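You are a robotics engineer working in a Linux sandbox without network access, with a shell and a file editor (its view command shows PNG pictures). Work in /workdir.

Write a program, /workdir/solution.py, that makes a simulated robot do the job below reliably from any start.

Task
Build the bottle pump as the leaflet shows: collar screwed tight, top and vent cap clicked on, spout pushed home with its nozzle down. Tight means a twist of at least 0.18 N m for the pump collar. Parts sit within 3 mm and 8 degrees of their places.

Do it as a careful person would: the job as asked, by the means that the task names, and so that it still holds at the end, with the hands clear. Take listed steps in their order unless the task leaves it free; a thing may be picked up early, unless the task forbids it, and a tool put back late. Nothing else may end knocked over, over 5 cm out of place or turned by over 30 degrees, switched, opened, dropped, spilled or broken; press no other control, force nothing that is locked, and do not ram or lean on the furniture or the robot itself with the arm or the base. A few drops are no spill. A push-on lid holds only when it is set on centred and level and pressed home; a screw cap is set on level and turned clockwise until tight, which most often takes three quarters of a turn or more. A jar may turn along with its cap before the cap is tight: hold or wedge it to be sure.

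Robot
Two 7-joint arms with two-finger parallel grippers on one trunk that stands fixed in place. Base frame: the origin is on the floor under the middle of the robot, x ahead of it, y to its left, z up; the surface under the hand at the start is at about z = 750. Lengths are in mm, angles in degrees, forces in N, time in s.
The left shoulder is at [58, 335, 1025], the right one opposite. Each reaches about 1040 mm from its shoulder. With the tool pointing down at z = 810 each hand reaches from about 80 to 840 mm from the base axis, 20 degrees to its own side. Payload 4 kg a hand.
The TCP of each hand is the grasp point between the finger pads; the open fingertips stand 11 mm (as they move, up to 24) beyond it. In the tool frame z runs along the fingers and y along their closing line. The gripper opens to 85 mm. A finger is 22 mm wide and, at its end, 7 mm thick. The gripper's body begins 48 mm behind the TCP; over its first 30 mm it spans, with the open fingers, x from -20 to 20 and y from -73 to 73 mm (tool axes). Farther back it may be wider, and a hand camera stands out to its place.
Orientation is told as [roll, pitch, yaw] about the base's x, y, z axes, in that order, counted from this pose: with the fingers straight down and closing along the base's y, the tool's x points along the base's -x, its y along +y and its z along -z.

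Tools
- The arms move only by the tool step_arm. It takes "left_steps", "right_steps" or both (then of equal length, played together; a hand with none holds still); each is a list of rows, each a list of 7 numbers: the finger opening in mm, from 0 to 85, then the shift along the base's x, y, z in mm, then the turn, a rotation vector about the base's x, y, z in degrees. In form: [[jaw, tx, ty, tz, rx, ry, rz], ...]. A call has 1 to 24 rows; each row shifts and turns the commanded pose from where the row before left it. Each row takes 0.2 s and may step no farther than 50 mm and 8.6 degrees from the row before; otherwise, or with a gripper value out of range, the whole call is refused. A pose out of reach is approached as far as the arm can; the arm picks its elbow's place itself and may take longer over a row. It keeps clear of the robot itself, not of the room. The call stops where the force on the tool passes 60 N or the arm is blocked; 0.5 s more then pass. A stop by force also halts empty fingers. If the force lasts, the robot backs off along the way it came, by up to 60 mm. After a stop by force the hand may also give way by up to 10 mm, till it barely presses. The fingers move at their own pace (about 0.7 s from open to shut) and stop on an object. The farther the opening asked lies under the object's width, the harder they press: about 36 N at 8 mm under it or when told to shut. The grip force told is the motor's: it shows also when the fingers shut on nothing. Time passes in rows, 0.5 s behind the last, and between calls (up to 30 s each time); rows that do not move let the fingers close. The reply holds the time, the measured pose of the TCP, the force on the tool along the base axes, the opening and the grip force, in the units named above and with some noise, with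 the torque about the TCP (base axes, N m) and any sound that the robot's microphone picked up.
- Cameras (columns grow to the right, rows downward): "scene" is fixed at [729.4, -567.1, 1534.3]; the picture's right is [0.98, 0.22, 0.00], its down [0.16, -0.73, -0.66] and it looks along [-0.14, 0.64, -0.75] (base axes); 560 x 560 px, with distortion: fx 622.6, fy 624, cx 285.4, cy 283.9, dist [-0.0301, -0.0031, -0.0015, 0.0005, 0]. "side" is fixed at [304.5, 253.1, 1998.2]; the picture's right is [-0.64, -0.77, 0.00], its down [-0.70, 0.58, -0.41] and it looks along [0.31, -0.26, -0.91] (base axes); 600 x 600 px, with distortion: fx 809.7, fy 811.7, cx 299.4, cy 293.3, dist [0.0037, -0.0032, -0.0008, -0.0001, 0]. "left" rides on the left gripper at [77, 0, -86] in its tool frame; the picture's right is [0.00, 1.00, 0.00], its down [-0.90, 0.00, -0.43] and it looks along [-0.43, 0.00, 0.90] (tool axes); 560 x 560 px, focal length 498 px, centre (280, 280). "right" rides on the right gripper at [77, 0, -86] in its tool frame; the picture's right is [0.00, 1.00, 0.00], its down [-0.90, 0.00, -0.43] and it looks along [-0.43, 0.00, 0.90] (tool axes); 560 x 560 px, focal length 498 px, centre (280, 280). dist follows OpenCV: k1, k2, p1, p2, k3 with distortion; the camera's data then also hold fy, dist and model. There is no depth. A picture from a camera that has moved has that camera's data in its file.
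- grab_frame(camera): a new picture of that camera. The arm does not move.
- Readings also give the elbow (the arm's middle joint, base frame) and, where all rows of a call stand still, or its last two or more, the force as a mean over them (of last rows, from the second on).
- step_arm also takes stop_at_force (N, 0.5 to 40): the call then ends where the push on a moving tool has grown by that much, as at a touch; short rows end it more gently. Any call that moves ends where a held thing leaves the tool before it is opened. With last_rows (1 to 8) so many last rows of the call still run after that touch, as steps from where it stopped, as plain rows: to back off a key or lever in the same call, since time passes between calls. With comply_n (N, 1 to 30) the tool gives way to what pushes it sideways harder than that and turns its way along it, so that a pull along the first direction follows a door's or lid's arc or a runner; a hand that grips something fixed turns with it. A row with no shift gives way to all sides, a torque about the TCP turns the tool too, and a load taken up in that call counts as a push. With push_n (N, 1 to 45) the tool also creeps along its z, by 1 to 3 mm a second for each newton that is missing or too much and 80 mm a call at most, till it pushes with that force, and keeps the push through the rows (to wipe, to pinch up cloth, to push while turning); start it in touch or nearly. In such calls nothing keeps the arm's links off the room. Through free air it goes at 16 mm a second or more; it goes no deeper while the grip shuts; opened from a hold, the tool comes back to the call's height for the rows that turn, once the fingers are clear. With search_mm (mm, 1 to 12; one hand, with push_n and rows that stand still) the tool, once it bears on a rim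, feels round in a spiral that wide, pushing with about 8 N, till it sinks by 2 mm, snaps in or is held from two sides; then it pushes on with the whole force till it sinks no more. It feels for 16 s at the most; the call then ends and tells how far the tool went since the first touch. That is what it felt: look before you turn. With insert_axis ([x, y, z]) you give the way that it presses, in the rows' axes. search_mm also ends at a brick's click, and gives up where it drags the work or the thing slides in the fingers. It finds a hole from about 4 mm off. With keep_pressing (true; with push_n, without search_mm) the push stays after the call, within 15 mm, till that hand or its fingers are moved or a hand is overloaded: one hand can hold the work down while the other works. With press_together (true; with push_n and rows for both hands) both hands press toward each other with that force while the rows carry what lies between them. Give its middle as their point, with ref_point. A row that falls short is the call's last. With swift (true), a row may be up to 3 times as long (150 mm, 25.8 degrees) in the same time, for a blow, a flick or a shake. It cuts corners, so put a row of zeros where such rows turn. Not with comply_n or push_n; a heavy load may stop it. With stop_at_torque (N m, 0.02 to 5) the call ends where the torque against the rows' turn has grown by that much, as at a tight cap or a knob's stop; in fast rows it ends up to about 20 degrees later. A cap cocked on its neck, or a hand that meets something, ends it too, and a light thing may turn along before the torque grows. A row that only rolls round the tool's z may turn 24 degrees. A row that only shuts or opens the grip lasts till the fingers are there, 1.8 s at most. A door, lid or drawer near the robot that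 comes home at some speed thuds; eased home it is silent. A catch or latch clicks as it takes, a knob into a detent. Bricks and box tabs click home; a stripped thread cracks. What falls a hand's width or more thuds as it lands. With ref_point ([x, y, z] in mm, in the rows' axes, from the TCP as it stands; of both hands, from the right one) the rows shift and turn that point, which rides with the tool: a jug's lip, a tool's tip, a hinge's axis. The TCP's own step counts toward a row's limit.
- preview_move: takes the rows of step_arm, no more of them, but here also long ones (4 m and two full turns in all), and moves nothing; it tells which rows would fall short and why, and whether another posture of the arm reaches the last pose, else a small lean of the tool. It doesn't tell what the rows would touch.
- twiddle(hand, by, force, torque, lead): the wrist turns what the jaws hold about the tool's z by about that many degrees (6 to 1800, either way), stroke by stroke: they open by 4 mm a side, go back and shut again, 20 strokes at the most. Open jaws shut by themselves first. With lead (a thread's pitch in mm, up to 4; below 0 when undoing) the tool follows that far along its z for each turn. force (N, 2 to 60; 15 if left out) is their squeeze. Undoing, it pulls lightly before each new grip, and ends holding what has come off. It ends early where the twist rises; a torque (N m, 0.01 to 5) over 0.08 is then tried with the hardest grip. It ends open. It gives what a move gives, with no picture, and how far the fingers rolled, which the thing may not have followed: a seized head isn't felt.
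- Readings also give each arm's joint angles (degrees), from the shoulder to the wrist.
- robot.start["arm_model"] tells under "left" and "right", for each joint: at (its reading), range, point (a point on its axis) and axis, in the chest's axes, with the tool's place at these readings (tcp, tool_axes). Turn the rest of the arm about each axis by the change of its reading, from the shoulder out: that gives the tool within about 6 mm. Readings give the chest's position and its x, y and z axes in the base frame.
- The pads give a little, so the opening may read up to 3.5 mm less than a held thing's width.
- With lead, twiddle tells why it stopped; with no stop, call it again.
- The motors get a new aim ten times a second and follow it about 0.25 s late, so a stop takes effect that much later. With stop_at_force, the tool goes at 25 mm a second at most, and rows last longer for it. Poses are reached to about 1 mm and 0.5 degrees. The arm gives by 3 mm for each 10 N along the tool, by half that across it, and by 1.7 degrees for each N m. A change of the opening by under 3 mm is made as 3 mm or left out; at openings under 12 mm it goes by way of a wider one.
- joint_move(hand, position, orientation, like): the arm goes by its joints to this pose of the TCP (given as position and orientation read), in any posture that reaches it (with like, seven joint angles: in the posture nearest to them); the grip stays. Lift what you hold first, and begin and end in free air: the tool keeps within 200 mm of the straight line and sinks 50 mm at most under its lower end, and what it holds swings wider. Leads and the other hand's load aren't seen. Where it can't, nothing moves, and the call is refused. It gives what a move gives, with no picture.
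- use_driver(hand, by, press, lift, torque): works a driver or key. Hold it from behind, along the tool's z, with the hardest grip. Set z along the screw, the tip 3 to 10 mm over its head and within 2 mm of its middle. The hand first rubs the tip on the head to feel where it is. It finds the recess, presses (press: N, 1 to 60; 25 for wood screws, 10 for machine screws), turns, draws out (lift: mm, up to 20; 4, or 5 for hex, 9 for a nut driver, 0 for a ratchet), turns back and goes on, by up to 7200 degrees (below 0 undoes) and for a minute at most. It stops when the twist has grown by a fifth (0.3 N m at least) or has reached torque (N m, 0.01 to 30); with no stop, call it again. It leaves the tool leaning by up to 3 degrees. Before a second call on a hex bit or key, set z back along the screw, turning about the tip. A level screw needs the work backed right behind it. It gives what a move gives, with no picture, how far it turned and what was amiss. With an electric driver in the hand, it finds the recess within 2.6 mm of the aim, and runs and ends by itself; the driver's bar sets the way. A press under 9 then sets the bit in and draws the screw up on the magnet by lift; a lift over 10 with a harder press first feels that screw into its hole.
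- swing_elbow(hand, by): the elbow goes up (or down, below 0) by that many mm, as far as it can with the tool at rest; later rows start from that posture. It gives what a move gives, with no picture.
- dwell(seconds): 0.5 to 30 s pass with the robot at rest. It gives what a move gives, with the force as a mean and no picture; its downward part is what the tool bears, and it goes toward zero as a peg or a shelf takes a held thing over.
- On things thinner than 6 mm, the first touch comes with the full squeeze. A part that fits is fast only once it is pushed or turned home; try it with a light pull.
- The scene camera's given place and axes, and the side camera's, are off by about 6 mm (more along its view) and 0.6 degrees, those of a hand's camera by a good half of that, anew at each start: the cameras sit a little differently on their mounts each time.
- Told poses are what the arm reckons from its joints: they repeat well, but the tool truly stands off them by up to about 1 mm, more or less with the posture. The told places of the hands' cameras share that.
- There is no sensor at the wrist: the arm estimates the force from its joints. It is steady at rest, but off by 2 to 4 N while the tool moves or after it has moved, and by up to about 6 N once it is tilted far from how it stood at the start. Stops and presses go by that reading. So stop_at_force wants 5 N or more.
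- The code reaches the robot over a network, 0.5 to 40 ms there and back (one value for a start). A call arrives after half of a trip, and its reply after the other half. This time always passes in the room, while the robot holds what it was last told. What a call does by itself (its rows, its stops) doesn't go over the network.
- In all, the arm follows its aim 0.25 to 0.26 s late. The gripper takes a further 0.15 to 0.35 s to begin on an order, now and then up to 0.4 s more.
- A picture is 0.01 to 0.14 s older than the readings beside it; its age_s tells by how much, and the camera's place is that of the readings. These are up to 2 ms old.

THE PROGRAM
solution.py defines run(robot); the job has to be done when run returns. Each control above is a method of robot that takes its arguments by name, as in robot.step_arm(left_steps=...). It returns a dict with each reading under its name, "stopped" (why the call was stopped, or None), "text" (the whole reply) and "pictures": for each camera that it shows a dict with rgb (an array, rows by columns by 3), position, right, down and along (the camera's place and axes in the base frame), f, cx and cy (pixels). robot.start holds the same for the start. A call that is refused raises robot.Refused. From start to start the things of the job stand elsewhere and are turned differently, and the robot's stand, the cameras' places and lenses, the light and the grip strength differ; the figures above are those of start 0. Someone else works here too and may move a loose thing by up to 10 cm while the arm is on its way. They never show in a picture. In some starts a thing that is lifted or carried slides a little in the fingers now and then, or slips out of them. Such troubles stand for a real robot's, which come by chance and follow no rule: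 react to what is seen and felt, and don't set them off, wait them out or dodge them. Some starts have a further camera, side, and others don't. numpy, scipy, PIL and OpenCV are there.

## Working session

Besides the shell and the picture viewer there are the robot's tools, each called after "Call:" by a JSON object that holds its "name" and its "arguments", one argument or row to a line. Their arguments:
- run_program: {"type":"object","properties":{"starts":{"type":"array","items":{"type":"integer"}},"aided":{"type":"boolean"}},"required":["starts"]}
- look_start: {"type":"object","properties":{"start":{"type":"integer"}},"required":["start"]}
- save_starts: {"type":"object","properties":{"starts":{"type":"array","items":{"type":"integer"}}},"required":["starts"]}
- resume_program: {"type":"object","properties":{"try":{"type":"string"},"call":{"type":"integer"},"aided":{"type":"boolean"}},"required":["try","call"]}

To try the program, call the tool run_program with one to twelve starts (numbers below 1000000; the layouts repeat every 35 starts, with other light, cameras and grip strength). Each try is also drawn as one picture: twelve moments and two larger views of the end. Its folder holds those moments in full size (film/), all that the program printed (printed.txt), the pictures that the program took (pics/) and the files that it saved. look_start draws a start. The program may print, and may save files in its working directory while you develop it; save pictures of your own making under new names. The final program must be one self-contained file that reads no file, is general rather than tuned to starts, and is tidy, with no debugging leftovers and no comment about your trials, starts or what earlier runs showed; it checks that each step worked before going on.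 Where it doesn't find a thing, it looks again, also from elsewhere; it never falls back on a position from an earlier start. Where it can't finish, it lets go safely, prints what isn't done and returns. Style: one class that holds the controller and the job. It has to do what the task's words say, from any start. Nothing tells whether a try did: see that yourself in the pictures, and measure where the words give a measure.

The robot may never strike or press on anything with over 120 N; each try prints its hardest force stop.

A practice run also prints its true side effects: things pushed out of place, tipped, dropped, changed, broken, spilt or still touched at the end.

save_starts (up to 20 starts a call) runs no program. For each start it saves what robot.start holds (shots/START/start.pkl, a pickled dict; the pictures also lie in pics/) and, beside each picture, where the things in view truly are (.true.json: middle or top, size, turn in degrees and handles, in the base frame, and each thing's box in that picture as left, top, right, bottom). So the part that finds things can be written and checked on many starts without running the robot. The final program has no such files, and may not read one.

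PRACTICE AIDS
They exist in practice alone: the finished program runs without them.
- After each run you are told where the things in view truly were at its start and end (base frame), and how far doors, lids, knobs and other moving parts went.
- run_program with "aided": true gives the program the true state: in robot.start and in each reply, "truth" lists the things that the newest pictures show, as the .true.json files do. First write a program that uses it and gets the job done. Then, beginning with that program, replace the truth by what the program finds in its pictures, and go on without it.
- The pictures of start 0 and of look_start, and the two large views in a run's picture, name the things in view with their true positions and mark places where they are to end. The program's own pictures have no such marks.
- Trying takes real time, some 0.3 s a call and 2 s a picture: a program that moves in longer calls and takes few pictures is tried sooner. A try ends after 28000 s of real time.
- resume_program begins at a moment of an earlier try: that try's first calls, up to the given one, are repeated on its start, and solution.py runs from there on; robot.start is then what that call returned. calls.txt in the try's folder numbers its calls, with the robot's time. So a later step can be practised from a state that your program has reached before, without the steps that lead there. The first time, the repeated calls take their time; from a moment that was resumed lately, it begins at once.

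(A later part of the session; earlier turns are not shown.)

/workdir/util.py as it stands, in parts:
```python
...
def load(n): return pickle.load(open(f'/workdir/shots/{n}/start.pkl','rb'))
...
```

```bash
cd /workdir; for f in e6 e8 e9 e10 e11 e12 e13 e14; do echo "## $f"; cat $f.py; done; ./py -c "
from util import *
s=load(0)
print(s['arm_model']['left']['range'], s['arm_model']['right']['range'])
for n in range(0,25,3): s=load(n); print(s['chest position'],s['left_position'],s['left_orientation'],s['left_joint angles'][-1],s['right_position'],s['right_orientation'],s['right_joint angles'][-1])"
```

```text
## e6

def run(robot):
    s=begin(robot)
    s.park('left')
    s.move('right',s.camto(s.B[:3,3]+Z*100,tool_axes(-100,30),260))
    s.B=s.locate('right','body',s.B,5)
    s.move('right',s.camto(s.B[:3,3]+Z*100,tool_axes(-100,40),330))
    for name,tip,w,z,clear in (('valve',22,14,72,16),('spring',26,28.4,72,34),('spring cap',7,30,106,6),('bellows',25,42,86,40)):
        held=s.pick('left',name,tip,w,yaw={'spring':90,'bellows':90}.get(name))
        s.put('left',name,held,[0,0,z],clear,8,6); s.release('left',name)
    print(s.B)
## e8
def run(robot):
    s=begin(robot); s.opening['right']=0; s.opening['left']=50
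    for k in range(14):
        st=s.play('left',[(Z*0,-Z*1.5)]*1+[(Z*0,Z*0)]*3)
        l=s.state; s.pic('scene'); print(k,l['left_position'],l['left_orientation'][2],l['left_wrist_force'],l['left_moment'][2],'|',l['right_wrist_force'],l['right_moment'][2],l['right_orientation'][2],s.tr['pump collar']['yaw'],s.tr['pump body']['yaw'])
    s.jaws('left',70); s.show('left'); s.show('right'); s.pic('right','tight'); print(s.tr['pump collar'],s.tr['pump body'])
## e9
def run(robot):
    s=begin(robot); s.opening['right']=44; h='right'
    for k in range(16):
        s.play(h,[(-Z*1.0,Z*0)]+[(Z*0,Z*0)]*3); l=s.state; print(l['time_s'],l[h+'_position'],l[h+'_wrist_force'])
        if l[h+'_wrist_force'][2]>28: break
    s.nudge(h,Z*20,2); s.rest(h,3); s.show(h,'lift'); s.pic('scene'); print(s.tr['pump top'],s.tr['pump body'])
## e10
def run(robot):
    s=begin(robot); s.opening['right']=0; h='left'; S=SHAPES['spout']
    s.B=pose([403.8,0,750.1],turn(Z*82.3))
    s.pic('scene'); t=s.tr['pump spout']; print(t)
    c=np.array(t['centre']); s.opening[h]=60
    vs=[]
    for yaw,lean in ((180,25),(90,10)):
        s.move(h,s.camto(c,tool_axes(yaw,lean),210)); vs.append(s.look(h)); s.pic(h,'spout%d'%yaw)
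    best=[]
    for d in (0,180):
        R=turn(Z*(t['yaw']+d)); T=pose(c-R@[55,0,-12.5],R)
        T,_=best_shift(vs,S,T,lattice(1,X*4,Y*4,Z*2)); T,q=fit(vs,S,T,[3]*6,pivot=(55,0,0)); print(d,q,T[:3,3],turn_of(T[:3,:3])); best.append((q,T))
    T=max(best,key=lambda b:b[0])[1]
    R=tool_axes(bearing(T[:3,0])+180,0)
    G=pose(apply(T,[58,0,0])-R[:,2]*(fingertip(12)-8),R)
    s.opening[h]=30; s.move(h,shifted(G,Z*50)); s.pic(h,'over_spout'); s.glide(h,G,stop_at_force=8); s.jaws(h,3); s.show(h,'grip')
    held=inverse(s.tool(h))@T; s.nudge(h,Z*80)
    v=s.look(h); s.pic(h,'held_spout'); T,q=fit([v],S,v.tool@held,[2,.5,1,4,3,1],v.tool[:3,:3],(58,0,0)); H=inverse(v.tool)@T; print(held.round(3),H.round(3),q)
    goal=lambda d,roll: s.B@OUTLET@pose([d,0,0],turn(X*roll))@inverse(H)
    s.move(h,shifted(goal(30,0),Z*60)); s.glide(h,goal(12,0)); s.pic(h,'near_spout'); s.pic('right','near_spout_r')
    print(s.state['left_joint angles'])
    pickle.dump(H,open('H.pkl','wb'))
## e11
def run(robot):
    s=begin(robot); s.opening['right']=0; s.opening['left']=3; h='left'; S=SHAPES['spout']
    s.B=pose([403.8,0,750.1],turn(Z*82.3)); ax=s.B[:3,0]
    H=pose([-58.3,-.2,16.2],turn(Y*0.5)@np.diag([1.,-1,-1]))
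    goal=lambda d,roll: s.B@OUTLET@pose([d,0,0],turn(X*roll))@inverse(H)
    def rep(tag):
        l=s.state; t=inverse(s.B@OUTLET)@s.tool(h)@H
        print(tag,l['time_s'],t[:3,3].round(2),turn_of(t[:3,:3]).round(1),(s.force(h)@s.B[:3,:3]).round(1),(s.force('right')@s.B[:3,:3]).round(1),l['left_gripper_width'])
    s.move(h,goal(6,45)); s.settle(h,goal(3,45)); rep('near'); s.pic(h,'near'); print(s.state['left_joint angles'])
    for k in range(11):
        st=s.play(h,[(-ax,Z*0)]*2+[(Z*0,Z*0)]*2); rep('in')
        if abs(s.force(h)@ax)>9: break
    s.pic('scene'); print(s.tr['pump spout'])
    s.jaws(h,30); s.pic(h,'free'); s.pic('scene'); print(s.tr['pump spout'])
    s.glide(h,goal(-19,0)); s.pic(h,'free2'); s.jaws(h,3); rep('regrip')
    for k in range(3): s.glide(h,goal(-19,-15*(k+1))); rep('roll')
    s.pic('scene'); print(s.tr['pump spout']); s.pic(h,'rolled')
    for k in range(20):
        st=s.play(h,[(-ax,Z*0)]+[(Z*0,Z*0)]*3); rep('home')
        if abs(s.force(h)@ax)>28 or 'heard' in s.state: break
    s.pic('scene'); print(s.tr['pump spout'])
## e12
def run(robot):
    s=begin(robot); s.opening['right']=0; s.opening['left']=3; h='left'; S=SHAPES['spout']
    s.B=pose([403.8,0,750.1],turn(Z*82.3)); ax=s.B[:3,0]
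    H=pose([-58.3,-.2,16.2],turn(Y*0.5)@np.diag([1.,-1,-1]))
    def rep(tag):
        l=s.state; t=inverse(s.B@OUTLET)@s.tool(h)@H
        print(tag,l['time_s'],t[:3,3].round(2),(s.force(h)@s.B[:3,:3]).round(1),(s.force('right')@s.B[:3,:3]).round(1),l['right_position'])
    for k in range(14):
        st=s.play(h,[(-ax*2,Z*0)]+[(Z*0,Z*0)]*3); rep('home')
        if abs(s.force(h)@ax)>30 or 'heard' in s.state: break
    s.pic('scene'); print(s.tr['pump spout'],s.tr['pump body'])
    s.nudge(h,ax*8,2); rep('back'); s.jaws(h,30); s.nudge(h,Z*50); s.pic(h,'home'); s.unhold(); s.pic('scene'); print(s.tr['pump spout'],s.tr['pump body'])
## e13
def run(robot):
    s=begin(robot); s.opening['right']=0; s.opening['left']=0; h='left'; S=SHAPES['spout']
    s.B=pose([403.8,0,750.1],turn(Z*82.3)); ax=s.B[:3,0]
    H=pose([-58.3,.4,15.0],turn(Y*1.0)@np.diag([1.,-1,-1]))
    goal=lambda d,roll: s.B@OUTLET@pose([d,0,0],turn(X*roll))@inverse(H)
    def rep(tag):
        l=s.state; t=inverse(s.B@OUTLET)@s.tool(h)@H
        print(tag,l['time_s'],t[:3,3].round(2),(s.force(h)@s.B[:3,:3]).round(1),(s.force('right')@s.B[:3,:3]).round(1),l['left_gripper_force'])
    s.settle(h,goal(3,0)); rep('near')
    s.nudge(h,-ax*24,2,stop_at_force=8); rep('in')
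    for k in range(18):
        st=s.play(h,[(-ax*2.5,Z*0)]+[(Z*0,Z*0)]*3); rep('home')
        if abs(s.force(h)@ax)>35 or 'heard' in s.state: break
    s.pic('scene'); print(s.tr['pump spout'],s.tr['pump body'])
    for k in range(20):
        st=s.play(h,[(ax*4,Z*0)]+[(Z*0,Z*0)]*3); rep('pull')
        if s.force(h)@ax<-6 or (inverse(s.B@OUTLET)@s.tool(h)@H)[0,3]>-15: break
    s.pic('scene'); print(s.tr['pump spout'],s.tr['pump body'])
## e14
def run(robot):
    s=begin(robot); s.opening['right']=0; s.opening['left']=0; h='left'; S=SHAPES['spout']
    s.B=pose([403.8,0,750.1],turn(Z*82.3)); ax=s.B[:3,0]
    H=pose([-58.3,.4,15.0],turn(Y*1.0)@np.diag([1.,-1,-1]))
    goal=lambda d,roll: s.B@OUTLET@pose([d,0,0],turn(X*roll))@inverse(H)
    def rep(tag):
        l=s.state; t=inverse(s.B@OUTLET)@s.tool(h)@H
        print(tag,l['time_s'],t[:3,3].round(2),(s.force(h)@s.B[:3,:3]).round(1),(s.force('right')@s.B[:3,:3]).round(1),l['left_gripper_force'])

    pos=lambda: (inverse(s.B@OUTLET)@s.tool(h)@H)[0,3]
    F=lambda: -s.force('right')@ax
    s.nudge(h,-ax*12,2); rep('in')
    for f in (3,6,9,12,15,18,22):
        for k in range(25):
            s.play(h,[(-ax*(1.5 if F()>f-3 else 3),Z*0)]+[(Z*0,Z*0)]*2)
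            if F()>f: break
        rep('push %d'%f); s.pic('scene'); print('   ',s.tr['pump spout']['centre'],s.tr['pump spout']['tilt'],s.tr['pump body']['centre'])
        for k in range(25):
            s.play(h,[(ax*4,Z*0)]+[(Z*0,Z*0)]*2)
            if F()<-6 or pos()>-19: break
        rep('  pull')
        if F()<-6: break
    s.nudge(h,-ax*5); s.jaws(h,30); s.pic('scene'); print(s.tr['pump spout'])
[[-175.0, 175.0], [-126.0, 126.0], [-175.0, 175.0], [2.0, 145.0], [-175.0, 175.0], [-117.0, 117.0], [-175.0, 175.0]] [[-175.0, 175.0], [-126.0, 126.0], [-175.0, 175.0], [2.0, 145.0], [-175.0, 175.0], [-117.0, 117.0], [-175.0, 175.0]]
[-0.1, 0.0, 1024.7] [423.8, 178.1, 1062.5] [0.0, 0.0, 0.1] 137.4 [463.9, -283.6, 1050.5] [0.0, -0.1, 0.0] 142.1
[-0.1, 0.1, 1024.7] [502.8, 205.2, 1038.1] [-0.1, 0.1, 0.1] 146.1 [488.2, -238.4, 1042.0] [0.0, -0.1, 0.0] 142.2
[-0.1, -0.1, 1024.7] [484.5, 246.3, 1067.5] [0.0, 0.0, 0.1] 153.1 [433.7, -153.3, 1073.3] [0.0, 0.0, 0.0] 142.5
[-0.1, 0.1, 1024.8] [434.7, 149.9, 1077.1] [0.2, -0.2, -0.1] 139.4 [416.3, -195.5, 1082.7] [0.1, -0.1, 0.0] 142.7
[0.1, 0.0, 1024.8] [448.1, 308.1, 1053.0] [-0.1, -0.1, 0.1] 145.1 [446.5, -112.9, 1111.2] [0.1, -0.1, -0.2] 141.6
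[0.1, -0.1, 1024.6] [489.8, 391.2, 1059.6] [0.0, -0.1, 0.0] -148.3 [448.7, -99.8, 1105.0] [0.1, 0.0, 0.0] 143.3
[0.1, 0.1, 1024.7] [470.7, 272.5, 1026.8] [0.0, -0.1, 0.1] 156.0 [449.5, -95.7, 1062.0] [0.0, 0.0, 0.0] 141.6
[-0.0, -0.0, 1024.7] [461.4, 425.2, 1060.8] [-0.1, 0.0, 0.1] -147.7 [375.5, -18.1, 1124.0] [0.0, 0.0, 0.1] 135.5
[0.1, 0.0, 1024.7] [437.3, 142.2, 1091.0] [0.0, 0.0, 0.0] 143.1 [426.9, -170.1, 1091.6] [0.0, 0.0, 0.0] 143.9
```

```bash
cd /workdir; cat e7.py; for r in 013 014 015 016 018 024; do echo "## $r"; cut -c1-230 runs/${r}_start1/printed.txt | tail -22; done
```

```text
def run(robot):
    s=begin(robot); s.B=pose([400.4,.7,750.1],turn(Z*85.5))
    s.park('left')
    held=s.pick('right','collar',5,58)
    s.put('right','collar',held,[0,0,84],60,10,6)
    s.jaws('right',72); s.nudge('right',Z*90); s.pic('right','after_collar'); print(s.tr['pump collar'])
    s.park('right')
    s.hold(-1,33,50,18); s.pic('right','hold_shelf'); print(s.tr['pump collar'],s.tr['pump body'])
    s.opening['left']=75
    s.move('left',P(s.B[:3,3]+Z*200,310)); s.B=s.locate('left','body',s.B,3); print(s.state['left_joint angles'])
## 013
2 3 [402.0, 0.1, 857.2] [0.0, 0.0, -149.8] [-1.6, -2.6, 5.1] [0.47, 0.18, 0.1] [0.19, -0.09, -0.52] [-0.3, 69.8, -95.9]
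2 4 [402.0, 0.1, 857.0] [0.1, 0.0, -169.7] [-2.5, -1.3, 3.8] [0.36, -0.02, 0.03] [0.23, -0.18, -0.53] [-0.3, 69.7, -96.0]
2 5 [402.0, 0.1, 856.9] [0.1, 0.1, 170.3] [-1.9, -2.3, 4.5] [0.38, 0.11, 0.01] [0.34, 0.06, -0.36] [-0.3, 69.7, -95.9]
{'name': 'pump collar', 'centre': [402.0, 0.0, 846.0], 'size': [58.0, 58.0, 18.0], 'yaw': 120.0, 'tilt': 0, 'foot_top_z': [837.0, 855.0]} 84.0 [43.4, 34.4, -0.6, 96.6, 0.5, 49.0, -34.5]
grip t 370.3 left [401.6, 0.4, 854.5] [0.0, -0.2, -70.1] F [-0.8, -4.7, 0.1] M [0.5, 0.1, 0.14] w 56.8 25.0
3 0 [401.5, 0.3, 854.3] [0.0, -0.2, -90.0] [-2.0, -3.1, 6.8] [0.25, 0.09, -0.09] [0.37, -0.2, -0.47] [-0.3, 69.7, -95.8]
3 1 [401.5, 0.3, 854.1] [0.0, -0.2, -110.4] [-3.8, -1.8, 6.0] [0.2, -0.04, -0.05] [0.23, -0.19, -0.45] [-0.5, 69.7, -96.0]
3 2 [401.4, 0.3, 853.7] [0.0, -0.2, -130.4] [-2.3, -2.4, 3.2] [0.36, 0.11, 0.14] [0.24, -0.24, -0.46] [-0.4, 69.7, -95.9]
3 3 [401.4, 0.4, 853.6] [0.1, -0.2, -150.0] [-3.8, -3.7, 3.1] [0.46, 0.0, -0.07] [0.33, -0.12, -0.36] [-0.3, 69.7, -95.9]
3 4 [401.5, 0.3, 853.4] [0.0, -0.2, -169.9] [-2.0, -1.2, 2.9] [0.34, 0.24, -0.07] [0.35, -0.18, -0.38] [-0.4, 69.8, -95.9]
3 5 [401.5, 0.4, 853.2] [0.0, -0.2, 169.9] [-4.0, -1.5, 3.9] [0.32, -0.01, -0.07] [0.29, -0.23, -0.39] [-0.4, 69.8, -96.0]
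{'name': 'pump collar', 'centre': [402.0, 0.0, 845.0], 'size': [58.0, 58.0, 18.0], 'yaw': 1.0, 'tilt': 0, 'foot_top_z': [836.0, 854.0]} 84.0 [42.9, 34.8, -1.2, 96.5, 0.7, 48.9, -34.3]
grip t 386.5 left [401.8, 0.1, 852.3] [0.0, 0.1, -70.2] F [-2.3, -1.4, 2.3] M [0.27, 0.05, -0.17] w 57.6 33.5
4 0 [401.7, 0.1, 852.2] [0.1, 0.1, -90.1] [-1.2, -1.1, 4.3] [0.31, 0.12, -0.02] [0.23, -0.21, -0.46] [-0.4, 69.8, -95.9]
4 1 [401.7, 0.1, 852.0] [0.1, 0.1, -109.8] [-1.6, -1.4, 3.4] [0.37, 0.04, 0.14] [0.16, -0.08, -0.32] [-0.3, 69.7, -95.8]
4 2 [401.7, 0.1, 851.8] [0.1, 0.1, -130.1] [-1.4, -0.9, 5.9] [0.34, 0.22, 0.14] [0.13, -0.18, -0.28] [-0.3, 69.7, -95.9]
4 3 [401.8, 0.0, 851.6] [0.0, 0.0, -149.8] [-3.7, 1.2, 6.2] [0.16, -0.16, -0.03] [0.08, -0.12, -0.48] [-0.4, 69.8, -95.9]
4 4 [401.8, 0.0, 851.5] [0.1, 0.1, -170.1] [0.1, -0.4, 4.1] [0.21, 0.14, 0.04] [0.15, -0.02, -0.42] [-0.3, 69.7, -95.9]
4 5 [401.8, 0.1, 851.3] [0.1, 0.1, 169.9] [-3.1, -3.8, 5.4] [0.46, -0.08, 0.03] [0.12, -0.1, -0.35] [-0.3, 69.7, -95.9]
{'name': 'pump collar', 'centre': [402.0, 0.0, 844.0], 'size': [58.0, 58.0, 18.0], 'yaw': -119.0, 'tilt': 0, 'foot_top_z': [835.0, 853.0]} 84.0 [42.8, 34.8, -1.5, 97.0, 1.1, 48.0, -34.6]
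end t 401.5 left [402.2, 0.6, 848.6] [0.1, -0.2, -70.0] F [-0.5, -2.5, -0.5] M [0.45, -0.01, -0.04] w 68.8 0.1
end t 401.5 right [395.9, -54.2, 809.0] [-0.3, 69.7, -95.6] F [-1.6, 3.5, -1.9] M [0.23, -0.04, -0.24] w 18.0 42.8
## 014
   STOP stopped in row 3 (left hand): the torque grew by the amount asked; the commanded pose is n
0 0 [401.9, -0.2, 859.7] [0.0, -0.3, -77.4] [-0.5, -1.6, -0.8] [0.27, 0.07, -0.05] [0.18, -0.09, -0.25] [-0.4, 69.8, -95.9]
{'name': 'pump collar', 'centre': [402.0, 0.0, 844.0], 'size': [58.0, 58.0, 18.0], 'yaw': -127.0, 'tilt': 0, 'foot_top_z': [835.0, 853.0]} 84.0
end t 410.3 left [401.8, -0.3, 859.7] [0.0, -0.3, -77.3] F [0.3, -1.2, -1.0] M [0.29, 0.05, -0.03] w 57.6 33.5
end t 410.3 right [396.3, -54.4, 809.1] [-0.4, 69.8, -95.9] F [-1.6, 2.8, -1.6] M [0.19, -0.11, -0.22] w 18.0 42.5
more t 411.6 left [401.9, -0.3, 859.7] [0.0, -0.3, -78.3] F [0.3, -1.4, -0.8] M [0.24, 0.09, -0.02] w 57.6 33.3
     t 411.6 right [396.3, -54.4, 809.1] [-0.4, 69.8, -95.9] F [-1.8, 3.0, -1.5] M [0.17, -0.11, -0.23] w 18.0 43.0
more t 412.9 left [401.9, -0.3, 859.7] [0.0, -0.3, -79.3] F [0.0, -1.2, 0.0] M [0.16, 0.04, 0.01] w 57.6 33.6
     t 412.9 right [396.4, -54.4, 809.1] [-0.4, 69.7, -95.9] F [-1.7, 2.9, -1.4] M [0.17, -0.11, -0.22] w 18.0 43.0
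more t 414.3 left [401.9, -0.3, 859.7] [0.0, -0.3, -80.2] F [0.0, -0.7, -0.4] M [0.14, -0.01, 0.07] w 57.6 33.7
     t 414.3 right [396.4, -54.5, 809.1] [-0.4, 69.7, -96.0] F [-1.7, 3.0, -1.4] M [0.16, -0.11, -0.22] w 18.0 43.1
more t 415.6 left [401.9, -0.3, 859.7] [0.0, -0.3, -81.2] F [-0.2, -0.8, -0.4] M [0.22, 0.04, -0.01] w 57.6 33.1
     t 415.6 right [396.4, -54.5, 809.1] [-0.4, 69.7, -95.9] F [-1.6, 2.9, -1.5] M [0.16, -0.11, -0.22] w 18.0 43.2
more t 416.9 left [401.9, -0.3, 859.7] [0.0, -0.3, -82.0] F [-0.4, -1.1, -0.1] M [0.28, 0.08, -0.04] w 57.6 33.9
     t 416.9 right [396.4, -54.5, 809.1] [-0.4, 69.7, -95.9] F [-1.8, 3.0, -1.4] M [0.18, -0.09, -0.25] w 18.0 43.1
more t 418.2 left [401.9, -0.3, 859.7] [0.0, -0.3, -83.0] F [-0.6, -1.4, -0.6] M [0.4, 0.09, 0.04] w 57.6 33.8
     t 418.2 right [396.4, -54.5, 809.1] [-0.4, 69.7, -95.9] F [-1.6, 2.8, -1.5] M [0.18, -0.1, -0.22] w 18.0 42.4
more t 419.5 left [401.9, -0.3, 859.6] [0.0, -0.3, -83.9] F [-0.2, -1.7, -0.9] M [0.34, 0.15, 0.05] w 57.6 33.8
     t 419.5 right [396.4, -54.5, 809.1] [-0.4, 69.7, -95.9] F [-1.5, 2.6, -1.5] M [0.16, -0.12, -0.22] w 18.0 42.7
more t 420.9 left [401.9, -0.3, 859.6] [0.0, -0.3, -85.2] F [-0.4, -1.9, 0.1] M [0.38, 0.17, -0.04] w 57.6 33.5
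     t 420.9 right [396.4, -54.5, 809.1] [-0.4, 69.7, -96.0] F [-1.7, 2.6, -1.3] M [0.16, -0.11, -0.22] w 18.0 43.1
{'name': 'pump collar', 'centre': [402.0, 0.0, 844.0], 'size': [58.0, 58.0, 18.0], 'yaw': -134.0, 'tilt': 0, 'foot_top_z': [835.0, 853.0]} 84.0
## 015
[833.0, 851.0] -14.0 84.0
255 857.4 -85.1 0.3 0.04 | [-0.7, 2.8, -1.7] -0.25 [-0.5, 69.7, -96.0]
270 857.3 -100.0 -1.5 0.01 | [-0.5, 3.0, -1.5] -0.13 [-0.5, 69.7, -96.0]
285 857.1 -114.8 0.4 0.07 | [-0.8, 2.9, -1.6] -0.15 [-0.5, 69.7, -96.0]
300 857.0 -130.0 -0.8 -0.11 | [-0.5, 3.7, -1.6] -0.09 [-0.5, 69.7, -96.0]
315 856.9 -145.0 -1.0 0.01 | [-0.8, 3.0, -1.3] -0.07 [-0.5, 69.8, -96.0]
330 856.8 -160.0 -0.5 -0.06 | [-0.7, 2.3, -1.5] -0.09 [-0.5, 69.7, -96.0]
345 856.8 -175.1 -1.3 0.11 | [-0.4, 2.1, -1.0] -0.06 [-0.5, 69.8, -96.0]
360 856.9 170.1 -1.1 -0.03 | [-0.4, 1.6, -0.3] -0.12 [-0.5, 69.9, -96.1]
[832.0, 850.0] -135.0 84.0
375 856.7 -85.2 0.1 -0.02 | [-0.8, 1.0, -1.5] -0.07 [-0.5, 69.8, -96.0]
390 856.6 -100.1 0.7 0.0 | [-1.3, 1.0, -1.5] -0.04 [-0.5, 69.8, -96.0]
405 856.4 -115.0 -0.2 -0.06 | [-1.5, 1.2, -1.3] 0.0 [-0.5, 69.8, -96.0]
420 856.3 -129.9 -0.8 -0.1 | [-1.3, 1.4, -1.2] -0.02 [-0.5, 69.8, -96.0]
435 856.2 -145.1 -0.2 0.1 | [-1.1, 1.3, -1.6] -0.08 [-0.5, 69.8, -96.0]
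450 856.0 -159.9 1.1 0.02 | [-1.3, 0.4, -1.5] -0.24 [-0.5, 69.8, -96.0]
465 855.8 -175.1 1.3 -0.06 | [-1.7, 0.4, -0.9] -0.31 [-0.5, 69.8, -96.0]
   STOP stopped in row 4 (left hand): the torque grew by the amount asked; the commanded pose is n
480 855.9 171.7 -0.4 0.07 | [-0.4, -0.1, -1.0] -0.14 [-0.5, 69.9, -96.4]
[831.0, 849.0] 110.0 84.0
end t 512.7 left [402.2, -0.2, 856.1] [-0.2, 0.0, 172.0] F [-2.0, -0.7, -0.5] M [0.62, -0.32, -0.24] w 57.6 33.4
end t 512.7 right [396.8, -54.9, 809.1] [-0.2, 69.8, -96.3] F [-0.6, 1.3, -1.6] M [-0.24, 0.05, -0.07] w 18.0 42.7
## 016
0 [402.7, -0.4, 855.9] 170.6 [0.3, -3.6, -0.6] -0.13 | [-1.1, 4.0, -1.4] -0.02 -96.5 109.0 83.0
1 [402.6, -0.1, 856.0] 169.4 [-0.6, -2.9, 1.3] -0.1 | [-1.9, 2.8, -0.7] -0.11 -96.6 109.0 83.0
2 [402.5, -0.1, 856.0] 167.8 [0.9, -1.7, -1.3] 0.34 | [-2.5, 2.4, -2.1] -0.51 -96.8 109.0 83.0
3 [402.6, -0.2, 856.0] 166.7 [1.5, -4.0, -0.5] -0.14 | [-2.5, 4.3, -1.1] -0.19 -96.6 109.0 83.0
4 [402.8, -0.3, 856.0] 165.2 [2.4, -3.4, -0.1] 0.05 | [-2.9, 3.7, -0.7] -0.18 -96.8 108.0 83.0
5 [403.0, -0.4, 856.0] 163.7 [2.8, -4.2, -0.1] 0.32 | [-3.9, 3.0, -1.3] -0.6 -97.1 107.0 83.0
6 [403.0, -0.4, 856.0] 162.4 [3.8, -4.6, -1.1] 0.24 | [-3.5, 3.9, -1.5] -0.36 -97.1 106.0 83.0
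7 [403.1, -0.4, 856.0] 161.2 [2.5, -4.4, -0.6] 0.26 | [-3.2, 3.5, -2.1] -0.31 -97.2 105.0 83.0
8 [403.9, -0.6, 856.2] 159.7 [3.4, -4.8, -1.2] 0.72 | [-3.7, 4.8, -1.6] -0.63 -97.4 104.0 82.0
9 [403.8, -0.8, 856.3] 158.5 [3.8, -3.7, -1.7] 0.81 | [-5.0, 4.5, -0.6] -0.67 -97.4 103.0 82.0
10 [404.0, -0.8, 856.3] 157.2 [3.9, -4.9, -1.5] 0.62 | [-3.9, 4.3, -0.5] -0.44 -97.4 103.0 81.0
11 [404.2, -0.9, 856.4] 155.3 [3.0, -3.5, -1.5] 0.7 | [-3.0, 4.8, -2.4] -0.69 -97.4 102.0 81.0
12 [403.9, -0.7, 856.3] 153.9 [3.1, -3.1, -1.1] 0.66 | [-2.8, 4.6, -2.4] -0.77 -97.5 102.0 81.0
13 [403.6, -0.6, 856.3] 152.3 [2.5, -2.2, -0.8] 0.51 | [-2.2, 3.3, -2.3] -0.59 -97.3 102.0 81.0
 t 532.8 left [402.6, -0.2, 856.4] [-0.2, 0.3, 151.2] F [0.6, -0.7, -1.4] M [0.33, 0.14, -0.07] w 70.0 0.1
 t 532.8 right [397.3, -54.8, 809.3] [-0.4, 70.0, -96.7] F [0.4, 2.0, -1.3] M [0.3, -0.05, -0.08] w 18.0 42.6
{'name': 'pump collar', 'centre': [404.0, 0.0, 840.0], 'size': [58.0, 58.0, 18.0], 'yaw': 103.0, 'tilt': 0, 'foot_top_z': [831.0, 849.0]} {'name': 'pump body', 'centre': [404.0, -2.0, 796.0], 'size': [103.0, 72.0, 92.0], 'yaw': 83
## 018
568.9 [404.7, 1.4, 914.6] [-2.2, 0.9, 2.4]
570.2 [405.0, 1.4, 912.8] [-2.3, 1.4, -0.5]
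571.5 [405.0, 1.2, 911.9] [-2.2, 1.4, 0.1]
572.9 [405.0, 1.3, 910.9] [-1.9, 1.1, -0.1]
574.2 [404.8, 1.2, 910.0] [-2.0, 1.4, 0.5]
575.5 [404.8, 1.2, 909.9] [-1.9, 1.4, 2.6]
576.8 [404.8, 1.3, 909.8] [-2.1, 1.0, 4.7]
578.1 [404.8, 1.4, 909.8] [-2.3, 0.6, 6.2]
579.5 [404.8, 1.6, 909.7] [-2.7, 0.2, 8.4]
580.8 [404.8, 1.4, 909.7] [-2.3, 1.2, 9.9]
582.1 [405.0, 1.7, 909.5] [-3.2, -0.3, 11.9]
   EXTRA {'heard': 'snap'}
583.4 [404.8, 1.7, 908.6] [-3.2, -0.3, 11.1]
584.7 [404.8, 1.6, 908.6] [-3.1, 0.2, 13.9]
586.1 [405.0, 1.9, 908.6] [-3.7, -1.1, 16.3]
587.4 [405.0, 1.9, 908.5] [-3.3, -0.3, 17.5]
588.7 [405.2, 2.0, 908.4] [-3.5, -0.4, 19.2]
lift t 592.5 right [405.2, 0.7, 918.0] [0.1, -0.2, -135.3] F [-0.9, 1.9, -2.2] M [-0.25, -0.28, -0.02] w 51.6 29.3
{'name': 'pump top', 'centre': [404.0, 0.0, 905.0], 'size': [52.0, 52.0, 24.0], 'yaw': 115.0, 'tilt': 0, 'foot_top_z': [893.0, 918.0]} {'name': 'pump body', 'centre': [404.0, -3.0, 805.0], 'size': [103.0, 72.0, 92.0], 'yaw': 83.0,
## 024
in 667.9 [-19.6   -0.03  -0.19] [-1.1 -0.2 -1.6] [ 1.4  2.  -2.5] 31.3
push 3 673.5 [-26.55  -0.67  -0.09] [5.4 0.1 1.5] [-3.2  1.9 -2.3] 31.6
    [414.0, 77.0, 793.0] 3 [404.0, -5.0, 796.0]
  pull 676.9 [-22.65   0.34  -0.09] [-6.9 -0.9 -1.6] [ 7.5  2.3 -1.2] 31.5
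{'name': 'pump spout', 'centre': [415.0, 79.0, 794.0], 'size': [110.0, 18.0, 43.0], 'yaw': 82.0, 'tilt': 2, 'foot_top_z': [770.0, 817.0]}
```

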